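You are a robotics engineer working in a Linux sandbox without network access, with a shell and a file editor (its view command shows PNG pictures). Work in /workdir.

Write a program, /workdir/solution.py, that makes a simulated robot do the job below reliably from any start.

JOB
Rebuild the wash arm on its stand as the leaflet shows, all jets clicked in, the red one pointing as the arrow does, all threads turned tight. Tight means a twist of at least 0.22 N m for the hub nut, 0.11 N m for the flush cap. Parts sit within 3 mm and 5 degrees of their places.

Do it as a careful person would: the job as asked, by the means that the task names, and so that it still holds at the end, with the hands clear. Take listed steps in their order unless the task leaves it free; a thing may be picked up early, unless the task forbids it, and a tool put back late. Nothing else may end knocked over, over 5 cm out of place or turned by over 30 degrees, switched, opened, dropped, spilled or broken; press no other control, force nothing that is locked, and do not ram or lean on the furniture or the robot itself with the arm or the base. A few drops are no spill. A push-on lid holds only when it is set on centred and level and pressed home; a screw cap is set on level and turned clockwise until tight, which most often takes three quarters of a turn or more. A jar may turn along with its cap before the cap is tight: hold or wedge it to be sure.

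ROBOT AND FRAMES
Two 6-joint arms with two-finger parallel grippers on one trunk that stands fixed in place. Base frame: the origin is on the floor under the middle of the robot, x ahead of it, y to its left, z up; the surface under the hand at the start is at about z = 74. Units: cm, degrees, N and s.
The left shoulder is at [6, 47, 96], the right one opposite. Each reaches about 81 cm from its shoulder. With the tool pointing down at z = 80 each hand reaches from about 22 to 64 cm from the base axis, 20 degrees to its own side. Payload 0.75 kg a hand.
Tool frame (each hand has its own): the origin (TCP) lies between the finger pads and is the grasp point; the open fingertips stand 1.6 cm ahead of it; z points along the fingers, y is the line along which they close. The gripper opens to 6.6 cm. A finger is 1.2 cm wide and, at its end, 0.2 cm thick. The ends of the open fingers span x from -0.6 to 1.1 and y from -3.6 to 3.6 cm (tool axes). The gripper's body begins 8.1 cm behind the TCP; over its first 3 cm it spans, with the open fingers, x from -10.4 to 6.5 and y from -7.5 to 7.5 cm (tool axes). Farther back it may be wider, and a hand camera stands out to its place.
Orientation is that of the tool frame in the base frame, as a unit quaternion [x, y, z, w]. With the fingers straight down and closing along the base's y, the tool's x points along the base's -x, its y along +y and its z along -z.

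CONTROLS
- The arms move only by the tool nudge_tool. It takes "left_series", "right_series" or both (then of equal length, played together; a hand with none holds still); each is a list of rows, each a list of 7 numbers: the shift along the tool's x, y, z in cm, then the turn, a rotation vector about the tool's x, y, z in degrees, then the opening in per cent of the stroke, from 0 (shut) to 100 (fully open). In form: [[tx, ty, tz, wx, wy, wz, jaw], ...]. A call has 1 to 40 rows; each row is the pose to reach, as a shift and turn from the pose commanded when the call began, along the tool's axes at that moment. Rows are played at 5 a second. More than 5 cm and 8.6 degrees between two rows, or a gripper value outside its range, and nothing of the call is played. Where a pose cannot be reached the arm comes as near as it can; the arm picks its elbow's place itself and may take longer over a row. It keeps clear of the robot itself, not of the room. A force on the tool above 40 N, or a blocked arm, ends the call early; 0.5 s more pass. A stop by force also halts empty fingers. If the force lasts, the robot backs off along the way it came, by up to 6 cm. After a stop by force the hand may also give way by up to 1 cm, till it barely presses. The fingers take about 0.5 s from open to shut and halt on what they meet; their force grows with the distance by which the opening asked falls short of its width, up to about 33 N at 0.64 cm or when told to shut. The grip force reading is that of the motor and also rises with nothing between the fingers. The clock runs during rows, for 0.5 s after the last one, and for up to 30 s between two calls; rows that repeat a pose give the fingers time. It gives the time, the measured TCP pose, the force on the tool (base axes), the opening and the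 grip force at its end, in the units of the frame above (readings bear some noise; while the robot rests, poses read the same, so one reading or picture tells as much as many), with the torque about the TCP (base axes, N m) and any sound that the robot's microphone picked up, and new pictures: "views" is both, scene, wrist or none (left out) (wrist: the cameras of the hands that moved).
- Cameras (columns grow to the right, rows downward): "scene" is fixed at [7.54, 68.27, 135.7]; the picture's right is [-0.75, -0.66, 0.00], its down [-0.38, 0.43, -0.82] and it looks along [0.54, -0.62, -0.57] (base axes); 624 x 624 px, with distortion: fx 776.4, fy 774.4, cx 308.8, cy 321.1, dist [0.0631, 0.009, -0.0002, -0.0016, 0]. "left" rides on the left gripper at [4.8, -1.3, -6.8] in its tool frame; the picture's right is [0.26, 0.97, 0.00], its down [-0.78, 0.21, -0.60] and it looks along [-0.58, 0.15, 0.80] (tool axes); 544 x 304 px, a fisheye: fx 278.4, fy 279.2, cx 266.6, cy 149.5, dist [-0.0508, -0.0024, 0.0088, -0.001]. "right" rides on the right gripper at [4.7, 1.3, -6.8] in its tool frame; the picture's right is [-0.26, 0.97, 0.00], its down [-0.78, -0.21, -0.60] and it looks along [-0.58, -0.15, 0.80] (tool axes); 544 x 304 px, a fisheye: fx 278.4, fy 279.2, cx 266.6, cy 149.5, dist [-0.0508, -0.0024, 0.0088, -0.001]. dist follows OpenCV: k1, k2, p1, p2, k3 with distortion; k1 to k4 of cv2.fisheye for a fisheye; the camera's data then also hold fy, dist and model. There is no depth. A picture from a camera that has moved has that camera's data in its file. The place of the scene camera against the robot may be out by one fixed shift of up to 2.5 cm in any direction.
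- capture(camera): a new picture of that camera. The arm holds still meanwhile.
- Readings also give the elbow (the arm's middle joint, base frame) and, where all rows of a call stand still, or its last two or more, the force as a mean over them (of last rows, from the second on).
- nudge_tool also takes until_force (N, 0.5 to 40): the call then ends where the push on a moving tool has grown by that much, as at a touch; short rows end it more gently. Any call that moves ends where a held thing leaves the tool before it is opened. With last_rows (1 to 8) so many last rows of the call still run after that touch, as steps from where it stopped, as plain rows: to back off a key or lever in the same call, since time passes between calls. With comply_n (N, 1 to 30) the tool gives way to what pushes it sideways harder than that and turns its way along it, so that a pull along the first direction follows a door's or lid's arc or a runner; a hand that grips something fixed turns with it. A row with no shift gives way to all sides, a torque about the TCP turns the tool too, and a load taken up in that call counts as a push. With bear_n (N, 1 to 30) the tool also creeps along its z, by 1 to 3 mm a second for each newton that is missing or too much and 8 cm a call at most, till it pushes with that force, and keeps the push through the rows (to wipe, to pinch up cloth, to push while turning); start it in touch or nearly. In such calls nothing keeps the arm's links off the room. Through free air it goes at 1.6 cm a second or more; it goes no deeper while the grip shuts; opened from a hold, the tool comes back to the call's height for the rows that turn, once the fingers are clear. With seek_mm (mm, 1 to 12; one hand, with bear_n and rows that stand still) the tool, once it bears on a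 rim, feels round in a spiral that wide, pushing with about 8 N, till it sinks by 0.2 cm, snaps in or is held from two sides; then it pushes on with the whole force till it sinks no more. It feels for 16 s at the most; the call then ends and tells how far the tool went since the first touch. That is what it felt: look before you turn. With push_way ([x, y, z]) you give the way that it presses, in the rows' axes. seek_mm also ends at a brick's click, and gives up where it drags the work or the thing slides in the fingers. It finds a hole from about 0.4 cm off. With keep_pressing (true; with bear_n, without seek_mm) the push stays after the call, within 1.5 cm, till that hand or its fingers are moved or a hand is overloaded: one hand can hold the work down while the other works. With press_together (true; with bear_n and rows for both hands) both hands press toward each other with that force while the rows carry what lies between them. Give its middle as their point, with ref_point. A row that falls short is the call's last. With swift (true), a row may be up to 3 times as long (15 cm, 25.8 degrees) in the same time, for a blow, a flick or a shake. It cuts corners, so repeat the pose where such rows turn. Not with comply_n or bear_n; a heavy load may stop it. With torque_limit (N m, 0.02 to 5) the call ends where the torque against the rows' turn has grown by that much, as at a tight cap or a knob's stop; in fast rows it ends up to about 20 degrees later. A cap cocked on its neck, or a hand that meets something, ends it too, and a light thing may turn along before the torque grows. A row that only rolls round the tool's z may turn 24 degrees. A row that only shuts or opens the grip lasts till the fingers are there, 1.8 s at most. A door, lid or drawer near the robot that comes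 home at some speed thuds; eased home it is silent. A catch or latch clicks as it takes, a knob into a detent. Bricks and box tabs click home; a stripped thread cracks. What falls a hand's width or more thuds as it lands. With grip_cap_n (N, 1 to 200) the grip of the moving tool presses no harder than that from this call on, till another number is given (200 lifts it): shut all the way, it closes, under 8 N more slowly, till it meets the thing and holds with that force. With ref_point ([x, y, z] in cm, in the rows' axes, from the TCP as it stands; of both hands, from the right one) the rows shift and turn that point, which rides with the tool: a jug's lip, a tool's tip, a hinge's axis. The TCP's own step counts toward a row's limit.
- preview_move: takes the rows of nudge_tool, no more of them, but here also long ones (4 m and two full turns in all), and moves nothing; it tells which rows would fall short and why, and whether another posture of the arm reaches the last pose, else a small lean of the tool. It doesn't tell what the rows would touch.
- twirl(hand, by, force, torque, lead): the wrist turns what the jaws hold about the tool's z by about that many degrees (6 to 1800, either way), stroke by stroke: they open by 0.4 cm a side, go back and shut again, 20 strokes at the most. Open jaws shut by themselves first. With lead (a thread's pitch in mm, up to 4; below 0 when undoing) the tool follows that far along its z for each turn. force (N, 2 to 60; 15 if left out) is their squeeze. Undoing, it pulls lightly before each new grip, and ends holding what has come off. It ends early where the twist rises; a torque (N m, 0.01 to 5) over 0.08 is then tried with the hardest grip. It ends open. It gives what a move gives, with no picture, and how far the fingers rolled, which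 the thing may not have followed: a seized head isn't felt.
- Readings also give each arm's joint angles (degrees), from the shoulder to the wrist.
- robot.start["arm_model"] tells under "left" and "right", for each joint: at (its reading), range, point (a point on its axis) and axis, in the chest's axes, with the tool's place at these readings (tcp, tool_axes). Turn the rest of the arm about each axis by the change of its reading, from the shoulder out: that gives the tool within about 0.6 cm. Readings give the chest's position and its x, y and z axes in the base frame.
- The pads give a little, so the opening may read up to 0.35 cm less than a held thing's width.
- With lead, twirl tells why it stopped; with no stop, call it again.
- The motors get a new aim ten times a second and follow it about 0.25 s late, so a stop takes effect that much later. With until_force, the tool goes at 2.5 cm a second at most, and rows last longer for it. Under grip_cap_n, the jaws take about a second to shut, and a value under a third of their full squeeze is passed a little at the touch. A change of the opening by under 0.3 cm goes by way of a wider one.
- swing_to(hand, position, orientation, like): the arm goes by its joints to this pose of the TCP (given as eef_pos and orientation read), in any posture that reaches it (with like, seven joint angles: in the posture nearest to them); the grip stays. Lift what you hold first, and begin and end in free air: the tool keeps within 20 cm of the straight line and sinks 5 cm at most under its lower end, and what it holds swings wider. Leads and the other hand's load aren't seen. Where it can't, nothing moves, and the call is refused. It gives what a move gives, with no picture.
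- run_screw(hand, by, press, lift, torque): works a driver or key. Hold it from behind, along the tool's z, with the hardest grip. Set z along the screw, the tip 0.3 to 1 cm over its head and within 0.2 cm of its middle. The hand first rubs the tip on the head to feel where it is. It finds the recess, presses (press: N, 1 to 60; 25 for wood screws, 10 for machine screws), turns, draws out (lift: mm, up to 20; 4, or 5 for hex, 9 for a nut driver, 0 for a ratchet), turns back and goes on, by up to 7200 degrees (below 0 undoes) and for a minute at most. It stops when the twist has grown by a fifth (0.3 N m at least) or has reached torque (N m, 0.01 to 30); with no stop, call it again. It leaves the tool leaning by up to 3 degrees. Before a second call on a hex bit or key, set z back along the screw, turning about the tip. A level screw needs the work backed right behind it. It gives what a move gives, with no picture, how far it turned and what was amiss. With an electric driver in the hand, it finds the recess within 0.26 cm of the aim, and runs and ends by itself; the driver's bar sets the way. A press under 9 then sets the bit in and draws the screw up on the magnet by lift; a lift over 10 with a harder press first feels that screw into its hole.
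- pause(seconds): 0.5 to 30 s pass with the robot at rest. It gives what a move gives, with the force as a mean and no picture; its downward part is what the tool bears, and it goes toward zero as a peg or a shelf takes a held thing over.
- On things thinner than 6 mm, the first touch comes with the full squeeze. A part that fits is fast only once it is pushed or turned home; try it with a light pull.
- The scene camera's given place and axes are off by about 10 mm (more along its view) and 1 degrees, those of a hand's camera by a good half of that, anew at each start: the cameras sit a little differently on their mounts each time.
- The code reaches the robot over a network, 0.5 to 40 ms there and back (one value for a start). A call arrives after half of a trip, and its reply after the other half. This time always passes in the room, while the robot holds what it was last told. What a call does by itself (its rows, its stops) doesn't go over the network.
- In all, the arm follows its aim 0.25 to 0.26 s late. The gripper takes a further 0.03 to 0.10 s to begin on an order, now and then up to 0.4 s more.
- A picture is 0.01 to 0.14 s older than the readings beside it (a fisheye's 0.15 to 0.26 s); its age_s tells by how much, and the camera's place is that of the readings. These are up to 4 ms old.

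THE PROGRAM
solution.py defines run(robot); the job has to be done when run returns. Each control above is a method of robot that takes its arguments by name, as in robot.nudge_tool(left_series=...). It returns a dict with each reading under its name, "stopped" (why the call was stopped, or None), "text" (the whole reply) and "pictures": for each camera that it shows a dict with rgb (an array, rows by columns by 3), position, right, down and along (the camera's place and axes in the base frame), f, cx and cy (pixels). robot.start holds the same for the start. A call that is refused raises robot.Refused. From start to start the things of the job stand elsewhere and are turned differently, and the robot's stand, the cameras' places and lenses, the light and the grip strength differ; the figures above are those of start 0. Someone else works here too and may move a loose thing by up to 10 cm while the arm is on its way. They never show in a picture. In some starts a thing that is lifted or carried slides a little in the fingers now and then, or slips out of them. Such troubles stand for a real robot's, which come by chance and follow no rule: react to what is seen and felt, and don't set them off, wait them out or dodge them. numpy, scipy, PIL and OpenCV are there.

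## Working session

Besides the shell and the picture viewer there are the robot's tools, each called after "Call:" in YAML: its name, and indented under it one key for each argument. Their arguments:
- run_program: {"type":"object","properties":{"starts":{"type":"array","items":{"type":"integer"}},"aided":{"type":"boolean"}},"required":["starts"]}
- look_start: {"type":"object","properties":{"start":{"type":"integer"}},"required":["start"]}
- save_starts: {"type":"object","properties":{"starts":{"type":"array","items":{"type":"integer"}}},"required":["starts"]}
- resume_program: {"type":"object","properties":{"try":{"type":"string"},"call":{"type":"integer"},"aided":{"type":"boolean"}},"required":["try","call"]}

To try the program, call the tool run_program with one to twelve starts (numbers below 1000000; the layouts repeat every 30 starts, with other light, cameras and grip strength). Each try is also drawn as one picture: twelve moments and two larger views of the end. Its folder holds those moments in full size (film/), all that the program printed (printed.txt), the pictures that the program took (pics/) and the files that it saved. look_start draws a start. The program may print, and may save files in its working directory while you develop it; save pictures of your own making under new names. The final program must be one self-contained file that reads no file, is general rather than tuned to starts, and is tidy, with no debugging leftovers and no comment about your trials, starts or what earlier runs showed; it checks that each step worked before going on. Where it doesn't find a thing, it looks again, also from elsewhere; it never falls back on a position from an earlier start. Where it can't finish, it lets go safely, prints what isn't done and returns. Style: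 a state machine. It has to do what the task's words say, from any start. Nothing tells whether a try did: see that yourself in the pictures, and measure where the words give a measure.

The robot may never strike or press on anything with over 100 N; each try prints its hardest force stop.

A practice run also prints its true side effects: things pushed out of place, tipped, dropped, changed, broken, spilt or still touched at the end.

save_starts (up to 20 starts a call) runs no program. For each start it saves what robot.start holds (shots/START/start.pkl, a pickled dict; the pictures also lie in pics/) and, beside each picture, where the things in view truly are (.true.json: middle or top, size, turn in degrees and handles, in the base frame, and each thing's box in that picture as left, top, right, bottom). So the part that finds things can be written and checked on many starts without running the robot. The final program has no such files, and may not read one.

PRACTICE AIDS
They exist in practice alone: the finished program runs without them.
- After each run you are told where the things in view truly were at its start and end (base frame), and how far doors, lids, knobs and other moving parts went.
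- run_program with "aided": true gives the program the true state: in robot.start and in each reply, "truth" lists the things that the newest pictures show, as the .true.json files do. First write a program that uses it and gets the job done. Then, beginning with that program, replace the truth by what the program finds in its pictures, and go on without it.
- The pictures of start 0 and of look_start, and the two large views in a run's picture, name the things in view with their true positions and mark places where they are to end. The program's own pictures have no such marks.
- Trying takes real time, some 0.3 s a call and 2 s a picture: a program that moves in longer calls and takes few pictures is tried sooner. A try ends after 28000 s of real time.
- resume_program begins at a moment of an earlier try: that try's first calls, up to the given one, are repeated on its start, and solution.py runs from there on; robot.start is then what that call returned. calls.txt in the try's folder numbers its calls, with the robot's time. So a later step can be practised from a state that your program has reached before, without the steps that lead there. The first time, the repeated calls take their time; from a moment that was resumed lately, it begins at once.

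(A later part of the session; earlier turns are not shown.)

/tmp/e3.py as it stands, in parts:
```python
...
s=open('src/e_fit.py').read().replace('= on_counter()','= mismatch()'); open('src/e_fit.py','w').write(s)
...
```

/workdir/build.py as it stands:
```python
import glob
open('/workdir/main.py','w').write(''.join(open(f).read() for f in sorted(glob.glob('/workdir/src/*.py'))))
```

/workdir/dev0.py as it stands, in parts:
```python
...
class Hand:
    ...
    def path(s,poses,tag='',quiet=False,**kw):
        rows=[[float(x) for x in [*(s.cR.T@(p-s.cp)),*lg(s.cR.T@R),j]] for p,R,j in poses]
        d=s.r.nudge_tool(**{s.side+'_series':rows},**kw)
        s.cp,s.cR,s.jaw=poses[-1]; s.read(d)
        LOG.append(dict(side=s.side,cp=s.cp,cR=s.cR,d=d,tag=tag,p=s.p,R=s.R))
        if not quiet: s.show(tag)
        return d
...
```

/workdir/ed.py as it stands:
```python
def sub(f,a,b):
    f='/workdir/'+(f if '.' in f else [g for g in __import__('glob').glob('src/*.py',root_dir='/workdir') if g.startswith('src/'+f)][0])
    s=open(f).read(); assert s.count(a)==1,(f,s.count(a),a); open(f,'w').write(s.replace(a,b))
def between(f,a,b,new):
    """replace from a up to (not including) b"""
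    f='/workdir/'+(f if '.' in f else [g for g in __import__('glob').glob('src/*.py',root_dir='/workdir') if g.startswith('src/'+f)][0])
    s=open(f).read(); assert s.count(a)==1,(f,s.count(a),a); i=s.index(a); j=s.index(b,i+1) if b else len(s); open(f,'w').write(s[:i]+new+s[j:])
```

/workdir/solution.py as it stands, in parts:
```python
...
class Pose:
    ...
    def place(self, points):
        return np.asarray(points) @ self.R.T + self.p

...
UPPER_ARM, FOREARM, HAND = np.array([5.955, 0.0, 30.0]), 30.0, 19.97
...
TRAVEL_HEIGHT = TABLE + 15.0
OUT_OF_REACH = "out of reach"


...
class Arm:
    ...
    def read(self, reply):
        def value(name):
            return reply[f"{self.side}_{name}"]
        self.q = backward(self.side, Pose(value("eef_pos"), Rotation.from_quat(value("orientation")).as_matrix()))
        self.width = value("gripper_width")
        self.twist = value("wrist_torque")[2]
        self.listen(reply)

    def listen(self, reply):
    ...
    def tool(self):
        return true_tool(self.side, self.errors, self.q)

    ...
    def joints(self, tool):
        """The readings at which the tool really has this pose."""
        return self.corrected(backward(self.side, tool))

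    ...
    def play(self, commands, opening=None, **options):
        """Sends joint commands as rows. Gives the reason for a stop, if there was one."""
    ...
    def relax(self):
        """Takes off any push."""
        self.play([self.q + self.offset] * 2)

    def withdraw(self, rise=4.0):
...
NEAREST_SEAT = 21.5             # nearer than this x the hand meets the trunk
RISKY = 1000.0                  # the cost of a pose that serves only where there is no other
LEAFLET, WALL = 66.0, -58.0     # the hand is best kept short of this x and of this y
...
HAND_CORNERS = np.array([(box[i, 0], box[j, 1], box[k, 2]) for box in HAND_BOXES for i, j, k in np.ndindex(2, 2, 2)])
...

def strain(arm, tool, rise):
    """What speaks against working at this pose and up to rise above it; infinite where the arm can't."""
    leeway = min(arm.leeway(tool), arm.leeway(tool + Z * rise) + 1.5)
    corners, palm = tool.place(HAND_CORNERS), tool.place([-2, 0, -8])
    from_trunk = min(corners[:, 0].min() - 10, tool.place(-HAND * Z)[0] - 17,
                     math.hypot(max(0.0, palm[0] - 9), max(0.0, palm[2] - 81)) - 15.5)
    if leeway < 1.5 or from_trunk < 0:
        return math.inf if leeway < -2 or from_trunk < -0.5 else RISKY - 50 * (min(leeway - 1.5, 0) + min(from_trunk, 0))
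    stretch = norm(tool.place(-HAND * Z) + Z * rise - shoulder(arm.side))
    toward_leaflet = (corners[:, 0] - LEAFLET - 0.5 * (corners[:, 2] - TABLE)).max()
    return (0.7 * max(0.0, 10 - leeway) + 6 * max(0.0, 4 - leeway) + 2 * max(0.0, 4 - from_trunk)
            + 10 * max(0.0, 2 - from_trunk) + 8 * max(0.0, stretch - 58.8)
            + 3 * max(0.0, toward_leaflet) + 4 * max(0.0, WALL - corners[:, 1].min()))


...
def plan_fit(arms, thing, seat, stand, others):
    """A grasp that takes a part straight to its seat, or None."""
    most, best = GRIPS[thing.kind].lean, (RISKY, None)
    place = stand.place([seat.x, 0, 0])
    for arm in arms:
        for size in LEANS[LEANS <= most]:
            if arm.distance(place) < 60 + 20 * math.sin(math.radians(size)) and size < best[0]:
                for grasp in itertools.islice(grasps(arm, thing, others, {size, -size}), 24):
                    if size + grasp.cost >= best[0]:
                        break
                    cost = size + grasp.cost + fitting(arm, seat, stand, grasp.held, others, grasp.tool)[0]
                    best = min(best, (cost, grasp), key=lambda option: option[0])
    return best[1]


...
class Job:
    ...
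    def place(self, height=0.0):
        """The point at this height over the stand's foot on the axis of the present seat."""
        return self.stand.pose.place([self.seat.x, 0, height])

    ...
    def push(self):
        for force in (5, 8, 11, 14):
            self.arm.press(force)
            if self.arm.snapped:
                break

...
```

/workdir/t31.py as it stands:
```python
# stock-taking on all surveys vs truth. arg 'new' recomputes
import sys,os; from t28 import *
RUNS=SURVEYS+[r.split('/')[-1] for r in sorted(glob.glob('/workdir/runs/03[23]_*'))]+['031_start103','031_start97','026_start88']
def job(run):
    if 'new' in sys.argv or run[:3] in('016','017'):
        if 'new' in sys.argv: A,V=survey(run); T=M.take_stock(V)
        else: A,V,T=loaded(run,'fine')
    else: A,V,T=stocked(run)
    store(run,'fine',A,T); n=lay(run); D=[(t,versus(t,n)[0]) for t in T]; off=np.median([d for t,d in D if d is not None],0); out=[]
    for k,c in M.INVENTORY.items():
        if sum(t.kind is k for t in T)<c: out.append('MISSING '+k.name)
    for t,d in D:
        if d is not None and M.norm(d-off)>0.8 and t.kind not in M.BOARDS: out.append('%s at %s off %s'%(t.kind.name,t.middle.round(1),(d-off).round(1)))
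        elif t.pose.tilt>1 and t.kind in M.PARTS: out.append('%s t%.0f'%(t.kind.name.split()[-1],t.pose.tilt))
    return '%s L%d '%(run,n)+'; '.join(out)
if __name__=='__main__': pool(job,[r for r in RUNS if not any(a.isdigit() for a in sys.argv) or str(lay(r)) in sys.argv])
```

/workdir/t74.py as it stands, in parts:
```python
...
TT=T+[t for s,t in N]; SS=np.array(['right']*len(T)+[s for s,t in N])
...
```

```bash
cd /workdir; export OMP_NUM_THREADS=1 OPENBLAS_NUM_THREADS=1; cat > e99.py <<'E'
from ed import *
sub('g','''def strain(arm, tool, rise):''','''def trunk_gap(tool):
    """How far the hand is from the robot's body: with its corners, its wrist, its palm and the back of the gripper."""
    def from_edge(point, x, z):
        return math.hypot(max(0.0, point[0] - x), max(0.0, point[2] - z))
    return min(tool.place(HAND_CORNERS)[:, 0].min() - 10, tool.place(-HAND * Z)[0] - 17,
               from_edge(tool.place([-2, 0, -8]), 9, 81) - 15.5,
               from_edge(tool.place([-10.6, 0, -10.7]), 14.3, 80.6) - 5.2)


def strain(arm, tool, rise):''')
sub('g','''    corners, palm = tool.place(HAND_CORNERS), tool.place([-2, 0, -8])
    from_trunk = min(corners[:, 0].min() - 10, tool.place(-HAND * Z)[0] - 17,
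                     math.hypot(max(0.0, palm[0] - 9), max(0.0, palm[2] - 81)) - 15.5)
''','''    corners, from_trunk = tool.place(HAND_CORNERS), trunk_gap(tool)
''')
sub('g','''                    best = min(best, (cost, grasp), key=lambda option: option[0])
        if best[1]:
            return best[1], shift * share''','''                    cost += 10 * max(0.0, PULLING_LEAD - trunk_gap(path[-1]))
                    best = min(best, (cost, grasp), key=lambda option: option[0])
        if best[1]:
            return best[1], shift * share''')
sub('g','''RISKY = 1000.0 ''','''PULLING_LEAD = 4.0              # how far the command runs ahead of a hand that drags something
RISKY = 1000.0 ''')
sub('c','''OUT_OF_REACH = "out of reach"
''','''OUT_OF_REACH, AT_TRUNK = "out of reach", "would meet the robot's body"
''')
sub('c','''        self.twist = value("wrist_torque")[2]
''','''        self.twist = value("wrist_torque")[2]
        self.cramped = AT_TRUNK in reply["text"]
''')
sub('c','''        """Takes off any push."""
        self.play([self.q + self.offset] * 2)
''','''        """Takes off any push. A hand that is too near the trunk to stay there gives way from it."""
        self.play([self.q + self.offset] * 2)
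        if self.cramped:
            self.play([self.joints(self.tool + X * 1.2) + self.offset] * 3)
''')
E
python3 e99.py; python3 build.py; python3 lint.py; cat > t75.py <<'E'
from t74 import *
NEW=np.array([trunk_gap(t) for t in TT])
print('old',np.percentile(OLD,[0,10,50,90,97,100]),'new',np.percentile(NEW,[0,10,50,90,97,100]),'352',NEW[len(T)-1])
away=RR[:,0,2]>0.25; print('leaning away: old',np.percentile(OLD[away],[0,50,90,100]),'new',np.percentile(NEW[away],[0,50,90,100]))
ch=NEW<OLD-0.01; print(ch.sum(),'changed; new there',np.percentile(NEW[ch],[0,10,50,90,100]))
E
python3 t75.py; nproc; grep -n "def pool" -A8 t31.py
```

```text
unused local hides eye
long lines []
prints [1664, 1694, 1717, 1802, 1808, 2117, 2270]
old [-14.1  -4.3   0.3   1.5   2.4   4.4] new [-14.1  -4.3  -0.2   1.2   1.5   3. ] 352 3.0352659165376172
leaning away: old [-14.1  -0.1   2.    4.4] new [-14.1  -0.8   0.9   3. ]
61 changed; new there [-1.3 -0.9 -0.5  0.1  3. ]
1
```

```bash
cd /workdir; export OMP_NUM_THREADS=1 OPENBLAS_NUM_THREADS=1; (timeout 560 python3 t46.py "[1]" 22 13 17 0 7 12 3 10 19 28 24 2 > t46n.out 2>&1; cat t46n.out | cut -c1-400)
```

```text
ok L22 s1 017_start52 picks 20 cpu 60 
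ok L13 s1 031_start103 picks 20 cpu 101 
ok L17 s1 017_start47 picks 22 cpu 43 
ok L0 s1 032_start120 picks 21 cpu 50 
ok L7 s1 031_start97 picks 20 cpu 49 
ok L12 s1 017_start42 picks 19 cpu 45 
ok L3 s1 032_start123 picks 19 cpu 65 
ok L10 s1 032_start130 picks 18 cpu 48 
FAIL L19 s1 017_start49 picks 23 cpu 66 drag [-21.   2.] | bush>[28.  6.] | DROP bearing bush [29.  5.] t0 | SHOVE hub nut [69. 36.] | nut>[28.  6.] | cap>[ 38. -26.]t15 | DROP spray jet [ 62. -20.] t90 | jet>[ 27. -15.]t90 | jet>[ 32. -20.] | jet>[ 27. -18.]t90 | jet>[ 28. -18.] | DROP spray jet [ 32. -13.] t90 | jet>[ 27. -17.]t90 | jet>[ 28. -18.] | !spray jet, search: search | !spray jet, sear
ok L28 s1 026_start88 picks 21 cpu 57 
ok L24 s1 033_start144 picks 21 cpu 47 
ok L2 s1 032_start122 picks 15 cpu 51 
```

```bash
cd /workdir; cmp solution.py old043.py && echo "solution = old043"; diff old043.py main.py; grep "FAIL" t46n.out | cut -c380-700; grep -h "L19 " t46*.out | cut -c1-120
```

```text
solution = old043
16:31 solution.py restored = old043.py
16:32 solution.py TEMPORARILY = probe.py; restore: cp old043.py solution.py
16:34 solution.py restored = old043.py
329c329
< OUT_OF_REACH = "out of reach"
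---
> OUT_OF_REACH, AT_TRUNK = "out of reach", "would meet the robot's body"
365a366
>         self.cramped = AT_TRUNK in reply["text"]
522c523
<         """Takes off any push."""
---
>         """Takes off any push. A hand that is too near the trunk to stay there gives way from it."""
523a525,526
>         if self.cramped:
>             self.play([self.joints(self.tool + X * 1.2) + self.offset] * 3)
1372a1376
> PULLING_LEAD = 4.0              # how far the command runs ahead of a hand that drags something
1420a1425,1433
> def trunk_gap(tool):
>     """How far the hand is from the robot's body: with its corners, its wrist, its palm and the back of the gripper."""
>     def from_edge(point, x, z):
>         return math.hypot(max(0.0, point[0] - x), max(0.0, point[2] - z))
>     return min(tool.place(HAND_CORNERS)[:, 0].min() - 10, tool.place(-HAND * Z)[0] - 17,
>                from_edge(tool.place([-2, 0, -8]), 9, 81) - 15.5,
>                from_edge(tool.place([-10.6, 0, -10.7]), 14.3, 80.6) - 5.2)
> 
> 
1424,1426c1437
<     corners, palm = tool.place(HAND_CORNERS), tool.place([-2, 0, -8])
<     from_trunk = min(corners[:, 0].min() - 10, tool.place(-HAND * Z)[0] - 17,
<                      math.hypot(max(0.0, palm[0] - 9), max(0.0, palm[2] - 81)) - 15.5)
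---
>     corners, from_trunk = tool.place(HAND_CORNERS), trunk_gap(tool)
1737a1749
>                     cost += 10 * max(0.0, PULLING_LEAD - trunk_gap(path[-1]))
ch | !spray jet, search: search | !spray jet, search: search | !spray jet, search: search | !spray jet, search: search | !spray jet, search: search | !spray jet, search: search
FAIL L19 s1 017_start49 picks 23 cpu 93 drag [-21.   3.] | bush>[28.  6.] | DROP bearing bush [29.  5.] t0 | SHOVE hub n
FAIL L19 s2 017_start49 picks 21 cpu 106 drag [-21.   2.] | bush>[28.  6.] | DROP thrust washer [40. -3.] t0 | nut>[28. 
FAIL L19 s3 017_start49 picks 20 cpu 97 drag [-21.   2.] | bush>[28.  6.] | DROP hub nut [53.  7.] t90 | nut>[28.  6.]t3
FAIL L19 s1 017_start49 picks 23 cpu 66 drag [-21.   2.] | bush>[28.  6.] | DROP bearing bush [29.  5.] t0 | SHOVE hub n
```

```bash
cd /workdir; cp main.py solution.py; cp main.py old047.py; python3 -c "import solution"
```

```text
(no output)
```

Call:
run_program:
  starts: [382,360,373,367,377,379]

```text
start 382: the program ran to its end; ended at 1704 s after 977 calls; force stops 0; side effects: none; picture: runs/047_start382/film.png
truly, at the start (base frame, cm): service stand middle [55.3, -9.1, 78.7], turned 43.0 degrees; bearing bush middle [67.0, 27.8, 76.3], turned -146.0 degrees; wash arm middle [64.7, 16.9, 77.1], turned -3.0 degrees; thrust washer middle [41.8, 28.6, 75.2], turned -32.0 degrees; hub nut middle [65.3, 33.6, 75.6], turned -71.0 degrees; flush cap middle [71.6, -38.3, 75.1], turned -122.0 degrees; flush cap middle [30.9, -24.1, 75.1], turned 43.0 degrees; spray jet middle [53.7, -43.8, 76.2], turned -55.0 degrees; spray jet middle [48.2, -46.2, 75.4], turned -60.0 degrees; spray jet middle [41.3, -23.6, 75.4], turned -65.0 degrees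; spray jet middle [39.8, -27.6, 75.4], turned -120.0 degrees; spray jet middle [41.1, -18.6, 75.4], turned 70.0 degrees; drive jet middle [44.8, -21.4, 74.7], turned 46.0 degrees; jet board middle [52.0, -36.0, 74.9], turned -90.0 degrees; arm board middle [57.4, 23.6, 74.7], turned -88.0 degrees
truly, at the end (base frame, cm): service stand middle [37.5, 0.9, 78.7], turned 44.0 degrees; bearing bush middle [37.5, 0.9, 78.9], turned -102.0 degrees; wash arm middle [37.6, 0.9, 80.0], turned 44.0 degrees; hub nut middle [37.5, 0.9, 82.9], turned -48.0 degrees; flush cap middle [47.8, 10.9, 81.2], turned 1.0 degrees; flush cap middle [27.3, -9.1, 81.3], turned 128.0 degrees; spray jet middle [30.0, -6.4, 80.7], turned 3.0 degrees; spray jet middle [34.3, -2.2, 80.7], turned -1.0 degrees; spray jet middle [42.9, 6.1, 80.7], turned -87.0 degrees; spray jet middle [32.2, -4.3, 80.7], turned -67.0 degrees; spray jet middle [40.8, 4.0, 80.7], turned 137.0 degrees; drive jet middle [45.4, 7.9, 80.6], turned 43.0 degrees; jet board middle [52.0, -36.0, 74.9], turned -90.0 degrees; arm board middle [57.5, 23.6, 74.7], turned -88.0 degrees
The wash arm is rebuilt.

start 360: the program ran to its end; ended at 1602 s after 929 calls; force stops 0; side effects: none; picture: runs/047_start360/film.png
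truly, at the start (base frame, cm): service stand middle [51.3, -6.2, 78.7], turned -89.0 degrees; bearing bush middle [63.8, 39.1, 76.0], turned -30.0 degrees; wash arm middle [57.5, 24.0, 77.1], turned 0.0 degrees; thrust washer middle [43.8, 36.6, 75.2], turned 54.0 degrees; hub nut middle [52.6, 39.4, 75.5], turned -23.0 degrees; flush cap middle [62.2, -23.3, 75.9], turned 132.0 degrees; flush cap middle [39.1, -8.2, 75.1], turned -34.0 degrees; spray jet middle [51.4, -22.3, 76.2], turned -136.0 degrees; spray jet middle [58.7, 0.8, 75.4], turned 151.0 degrees; spray jet middle [52.6, -30.8, 76.2], turned -141.0 degrees; spray jet middle [60.0, -35.8, 76.2], turned 38.0 degrees; spray jet middle [41.1, 2.9, 75.4], turned 17.0 degrees; drive jet middle [37.3, -1.5, 75.4], turned -27.0 degrees; jet board middle [52.0, -31.0, 74.9], turned -90.0 degrees; wash arm leaflet middle [77.7, -9.2, 87.3], turned -86.0 degrees
truly, at the end (base frame, cm): service stand middle [29.9, -3.9, 78.7], turned -84.0 degrees; wash arm middle [30.0, -4.0, 80.0], turned 96.0 degrees; thrust washer middle [30.0, -3.9, 81.5], turned 6.0 degrees; hub nut middle [29.9, -3.9, 82.9], turned 126.0 degrees; flush cap middle [28.5, 10.3, 81.2], turned 132.0 degrees; flush cap middle [31.5, -18.2, 81.3], turned 103.0 degrees; spray jet middle [30.5, -8.4, 80.7], turned -112.0 degrees; spray jet middle [29.5, 0.5, 80.7], turned -27.0 degrees; spray jet middle [30.8, -11.4, 80.7], turned -100.0 degrees; spray jet middle [29.2, 3.5, 80.7], turned 96.0 degrees; spray jet middle [31.1, -14.4, 80.7], turned -179.0 degrees; drive jet middle [29.3, 6.5, 80.6], turned 95.0 degrees; jet board middle [52.0, -31.0, 74.9], turned -90.0 degrees; arm board middle [57.6, 29.0, 74.7], turned -90.0 degrees
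The wash arm is rebuilt.

start 373: the program ran to its end; ended at 1740 s after 980 calls; force stops 0; side effects: none; picture: runs/047_start373/film.png
truly, at the start (base frame, cm): service stand middle [56.0, 5.0, 78.7], turned -57.0 degrees; bearing bush middle [39.4, 33.5, 76.1], turned -56.0 degrees; wash arm middle [71.4, 26.8, 76.8], turned 19.0 degrees; thrust washer middle [63.0, 36.6, 75.2], turned 26.0 degrees; hub nut middle [48.7, 36.7, 75.8], turned -106.0 degrees; flush cap middle [43.7, -14.8, 75.1], turned 27.0 degrees; flush cap middle [54.6, -16.0, 75.1], turned -82.0 degrees; spray jet middle [66.7, -33.2, 75.4], turned 24.0 degrees; spray jet middle [38.0, -3.6, 75.4], turned -161.0 degrees; spray jet middle [37.1, -9.2, 75.4], turned -86.0 degrees; spray jet middle [51.0, -29.2, 76.2], turned 113.0 degrees; spray jet middle [43.6, -0.3, 75.4], turned -153.0 degrees; drive jet middle [56.8, -43.5, 75.2], turned 144.0 degrees; jet board middle [52.0, -31.0, 74.9], turned -90.0 degrees; arm board middle [56.9, 29.4, 74.7], turned -88.0 degrees
truly, at the end (base frame, cm): service stand middle [40.6, 0.1, 78.7], turned -58.0 degrees; bearing bush middle [40.7, 0.1, 78.9], turned 122.0 degrees; wash arm middle [40.7, 0.0, 80.0], turned -58.0 degrees; thrust washer middle [40.7, 0.1, 81.5], turned -19.0 degrees; hub nut middle [40.6, 0.1, 82.9], turned 111.0 degrees; flush cap middle [33.1, 12.2, 81.3], turned 45.0 degrees; flush cap middle [48.3, -12.1, 81.2], turned -87.0 degrees; spray jet middle [44.7, -6.4, 80.7], turned 61.0 degrees; spray jet middle [36.7, 6.4, 80.7], turned -30.0 degrees; spray jet middle [38.3, 3.8, 80.7], turned -76.0 degrees; spray jet middle [43.1, -3.8, 80.7], turned 134.0 degrees; spray jet middle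 [35.2, 8.9, 80.7], turned 52.0 degrees; drive jet middle [45.9, -9.1, 80.6], turned -57.0 degrees; jet board middle [52.0, -31.0, 74.9], turned -90.0 degrees; arm board middle [57.0, 29.4, 74.7], turned -88.0 degrees
The wash arm is rebuilt.

start 367: the program ran to its end; ended at 1691 s after 964 calls; force stops 0; side effects: none; picture: runs/047_start367/film.png
truly, at the start (base frame, cm): service stand middle [46.0, -8.2, 78.7], turned -108.0 degrees; bearing bush middle [36.1, 36.6, 75.5], turned -171.0 degrees; wash arm middle [61.5, 10.7, 76.2], turned 82.0 degrees; thrust washer middle [48.3, 35.5, 75.2], turned 112.0 degrees; hub nut middle [37.1, 43.6, 75.0], turned -77.0 degrees; flush cap middle [62.9, -9.5, 75.1], turned -62.0 degrees; flush cap middle [38.8, -43.0, 75.1], turned 36.0 degrees; spray jet middle [59.1, -17.8, 75.4], turned 110.0 degrees; spray jet middle [43.0, -36.3, 76.2], turned -145.0 degrees; spray jet middle [36.9, -27.4, 74.8], turned 101.0 degrees; spray jet middle [44.0, -46.2, 75.4], turned 134.0 degrees; spray jet middle [61.5, -38.9, 76.2], turned -103.0 degrees; drive jet middle [64.8, -19.3, 75.4], turned 70.0 degrees; jet board middle [52.0, -31.0, 74.9], turned -90.0 degrees; arm board middle [57.0, 29.0, 74.7], turned -90.0 degrees
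truly, at the end (base frame, cm): service stand middle [30.7, -3.7, 78.7], turned -97.0 degrees; bearing bush middle [30.7, -3.7, 78.9], turned 134.0 degrees; wash arm middle [30.7, -3.8, 80.0], turned 83.0 degrees; thrust washer middle [30.7, -3.7, 81.5], turned 61.0 degrees; hub nut middle [30.7, -3.7, 82.9], turned -155.0 degrees; flush cap middle [32.4, 10.4, 81.2], turned -124.0 degrees; flush cap middle [29.0, -18.0, 81.3], turned 87.0 degrees; spray jet middle [31.3, 0.7, 80.7], turned 128.0 degrees; spray jet middle [29.5, -14.2, 80.7], turned -104.0 degrees; spray jet middle [31.6, 3.7, 80.7], turned 117.0 degrees; spray jet middle [29.8, -11.2, 80.7], turned -167.0 degrees; spray jet middle [30.2, -8.2, 80.7], turned -50.0 degrees; drive jet middle [32.4, 6.6, 80.6], turned 83.0 degrees; jet board middle [52.0, -31.0, 74.9], turned -90.0 degrees; arm board middle [57.0, 29.0, 74.7], turned -90.0 degrees
The wash arm is rebuilt.

start 377: the program ran to its end; ended at 1552 s after 871 calls; force stops 0; side effects: none; picture: runs/047_start377/film.png
truly, at the start (base frame, cm): service stand middle [49.1, -3.7, 78.7], turned -80.0 degrees; bearing bush middle [62.1, -9.2, 75.5], turned -164.0 degrees; wash arm middle [43.8, 13.8, 76.8], turned 2.0 degrees; thrust washer middle [44.0, 24.4, 75.2], turned -161.0 degrees; hub nut middle [68.3, 19.8, 75.8], turned -114.0 degrees; flush cap middle [36.9, -23.2, 75.1], turned 135.0 degrees; flush cap middle [64.9, -18.7, 75.1], turned 11.0 degrees; spray jet middle [58.7, -18.6, 75.4], turned 57.0 degrees; spray jet middle [44.7, -46.9, 76.4], turned -35.0 degrees; spray jet middle [60.5, -30.1, 75.4], turned -16.0 degrees; spray jet middle [42.2, -31.2, 74.9], turned -161.0 degrees; spray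 jet middle [65.5, -40.4, 75.4], turned -27.0 degrees; drive jet middle [60.6, -36.4, 76.2], turned -42.0 degrees; arm board middle [57.0, 19.0, 74.7], turned -90.0 degrees
truly, at the end (base frame, cm): service stand middle [30.6, -2.8, 78.7], turned -82.0 degrees; bearing bush middle [30.6, -2.8, 78.9], turned -109.0 degrees; wash arm middle [30.7, -2.9, 80.0], turned 98.0 degrees; thrust washer middle [30.6, -2.8, 81.5], turned 90.0 degrees; hub nut middle [30.6, -2.8, 82.9], turned -66.0 degrees; flush cap middle [32.7, -17.0, 81.3], turned -154.0 degrees; flush cap middle [28.7, 11.3, 81.3], turned 31.0 degrees; spray jet middle [31.3, -7.3, 80.7], turned 90.0 degrees; spray jet middle [32.1, -13.3, 80.7], turned 18.0 degrees; spray jet middle [31.7, -10.3, 80.7], turned -40.0 degrees; spray jet middle [29.6, 4.6, 80.7], turned 61.0 degrees; spray jet middle [30.0, 1.6, 80.7], turned 34.0 degrees; drive jet middle [29.6, 7.6, 80.6], turned 100.0 degrees; jet board middle [51.8, -41.5, 74.9], turned -90.0 degrees; folded teal t-shirt middle [47.3, 77.6, 76.9], turned -89.0 degrees; folded teal t-shirt middle [49.0, 78.1, 74.9], turned -91.0 degrees
The wash arm is rebuilt.

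start 379: the program ran to its end; ended at 2015 s after 1172 calls; force stops 0; side effects: none; picture: runs/047_start379/film.png
truly, at the start (base frame, cm): service stand middle [58.7, -11.4, 78.7], turned -16.0 degrees; bearing bush middle [48.2, 9.2, 75.5], turned -134.0 degrees; wash arm middle [53.9, 22.8, 76.9], turned 153.0 degrees; thrust washer middle [47.1, 37.5, 74.4], turned -54.0 degrees; hub nut middle [76.1, 28.1, 75.8], turned -148.0 degrees; flush cap middle [68.5, -34.7, 75.6], turned 26.0 degrees; flush cap middle [33.2, -47.9, 75.1], turned -125.0 degrees; spray jet middle [50.0, -25.3, 75.4], turned -74.0 degrees; spray jet middle [56.1, -51.4, 75.5], turned -83.0 degrees; spray jet middle [62.5, -22.5, 75.4], turned -19.0 degrees; spray jet middle [40.8, -18.5, 75.4], turned -117.0 degrees; spray jet middle [57.9, -51.1, 74.8], turned -174.0 degrees; drive jet middle [61.5, -45.5, 75.4], turned 92.0 degrees; jet board middle [57.0, -36.0, 74.9], turned -90.0 degrees; arm board middle [62.2, 23.5, 74.7], turned -91.0 degrees
truly, at the end (base frame, cm): service stand middle [38.6, -8.3, 78.7], turned -21.0 degrees; bearing bush middle [38.6, -8.3, 78.9], turned -45.0 degrees; wash arm middle [38.6, -8.3, 80.0], turned 159.0 degrees; thrust washer middle [38.6, -8.3, 81.5], turned -52.0 degrees; hub nut middle [38.6, -8.3, 82.9], turned -64.0 degrees; flush cap middle [25.3, -3.1, 81.2], turned -127.0 degrees; flush cap middle [52.0, -13.5, 81.3], turned 63.0 degrees; spray jet middle [45.6, -11.0, 80.7], turned -98.0 degrees; spray jet middle [42.8, -10.0, 80.7], turned -63.0 degrees; spray jet middle [34.5, -6.7, 80.7], turned 3.0 degrees; spray jet middle [48.4, -12.1, 80.7], turned -115.0 degrees; spray jet middle [31.7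, -5.6, 80.7], turned -36.0 degrees; drive jet middle [29.0, -4.1, 80.6], turned 158.0 degrees; jet board middle [57.0, -36.0, 74.9], turned -90.0 degrees
thrust washer, insert: the thrust washer can't be fitted as it is held
thrust washer, lower: the thrust washer sticks on the spindle
drive jet, check: the drive jet doesn't sit
drive jet, check: the drive jet doesn't sit
The wash arm is rebuilt.
```

```bash
cd /workdir; cmp solution.py old047.py && echo "solution = old047"; export OMP_NUM_THREADS=1; cat > t76.py <<'E'
import glob,os,cv2,numpy as np
def pics(r): return sorted(glob.glob(r+'/pics/*_left.png')+glob.glob(r+'/pics/*_right.png'),key=lambda p:int(os.path.basename(p).split('_')[0]))
def tag(p):
    im=cv2.imread(p); cv2.putText(im,p.split('start')[1][:3]+' '+os.path.basename(p),(4,16),0,.5,(0,255,255),1); return im
def yellow(p):
    h=cv2.cvtColor(cv2.imread(p),cv2.COLOR_BGR2HSV); return ((h[...,0]>8)&(h[...,0]<35)&(h[...,1]>130)&(h[...,2]>60)).sum()
R=sorted(glob.glob('runs/047_start*'))
ims=[tag(pics(r)[-2]) for r in R]
cv2.imwrite('v/end047.png',np.vstack([np.hstack(ims[:3]),np.hstack(ims[3:])]))
for name,lo,hi in (('047_start382',330,520),('043_start337',240,430)):
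    P=[p for p in pics('runs/'+name) if lo<int(os.path.basename(p).split('_')[0])<hi]
    P=P[::max(1,len(P)//24)][:24]
    ims=[cv2.resize(tag(p),None,fx=.5,fy=.5,interpolation=cv2.INTER_AREA) for p in P]
    ims+=[0*ims[0]]*(24-len(ims))
    cv2.imwrite('v/w%s.png'%name[-3:],np.vstack([np.hstack(ims[k:k+6]) for k in range(0,24,6)]))
E
python3 t76.py
```

```text
solution = old047
```

View /workdir/v/end047.png

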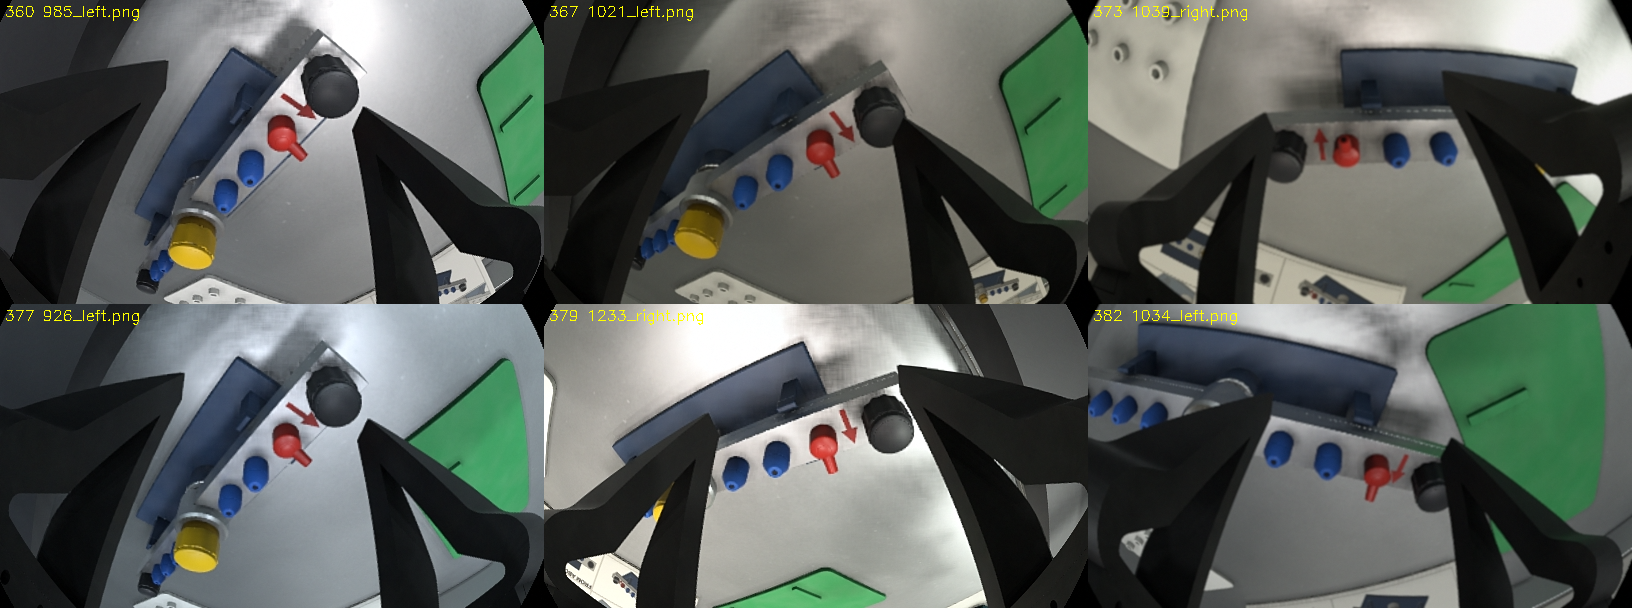

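View /workdir/v/w382.png

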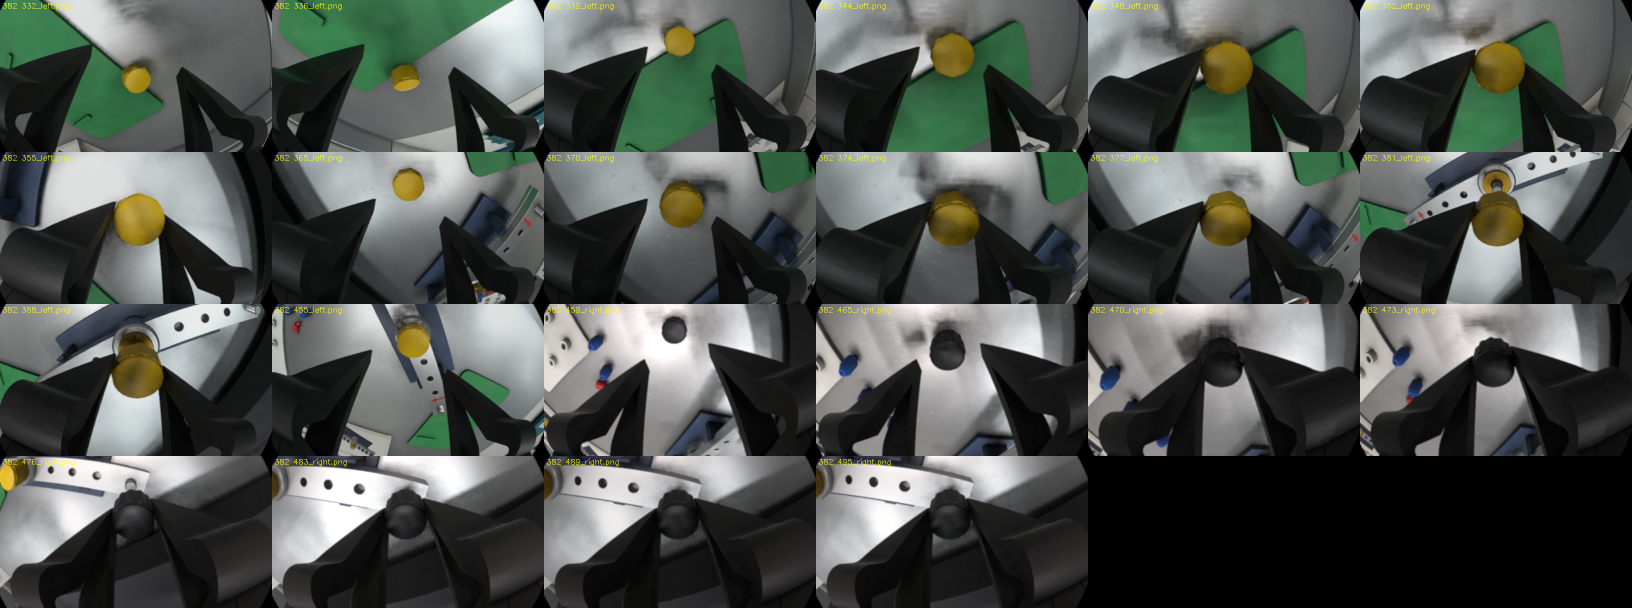

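View /workdir/v/w337.png

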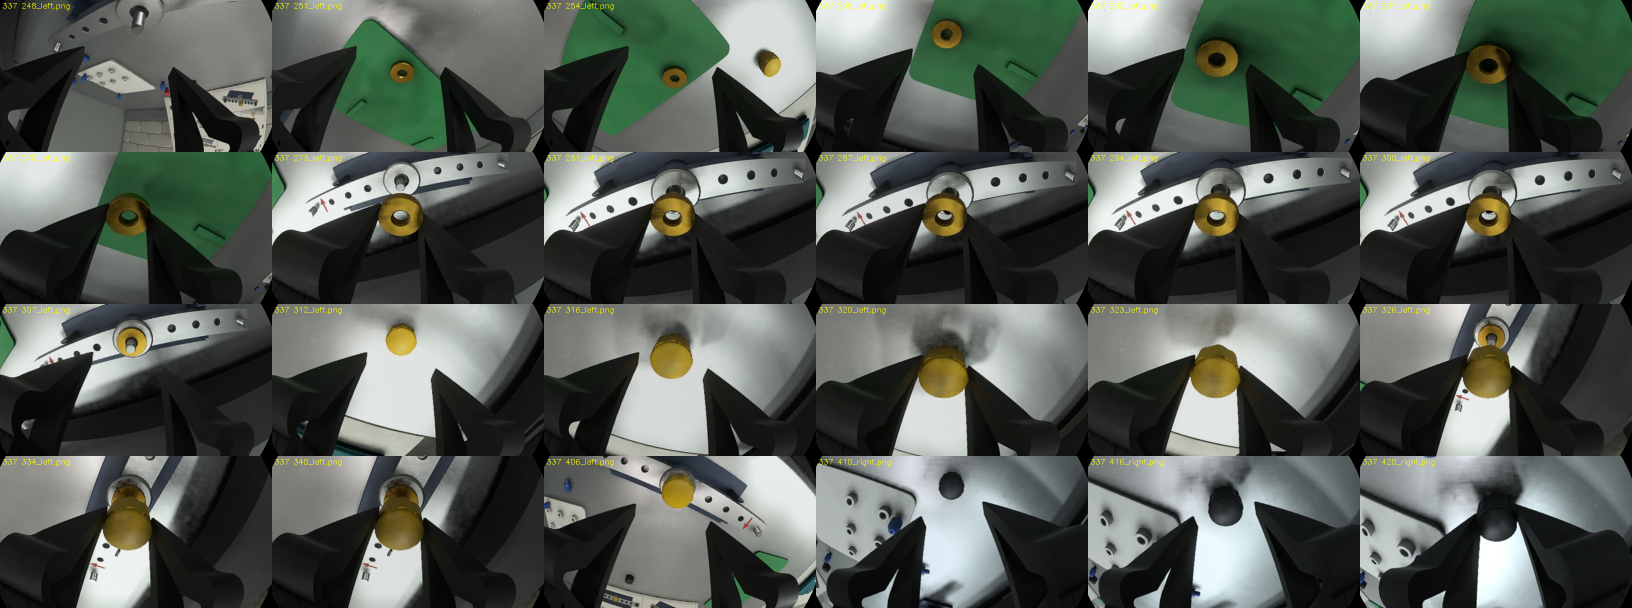

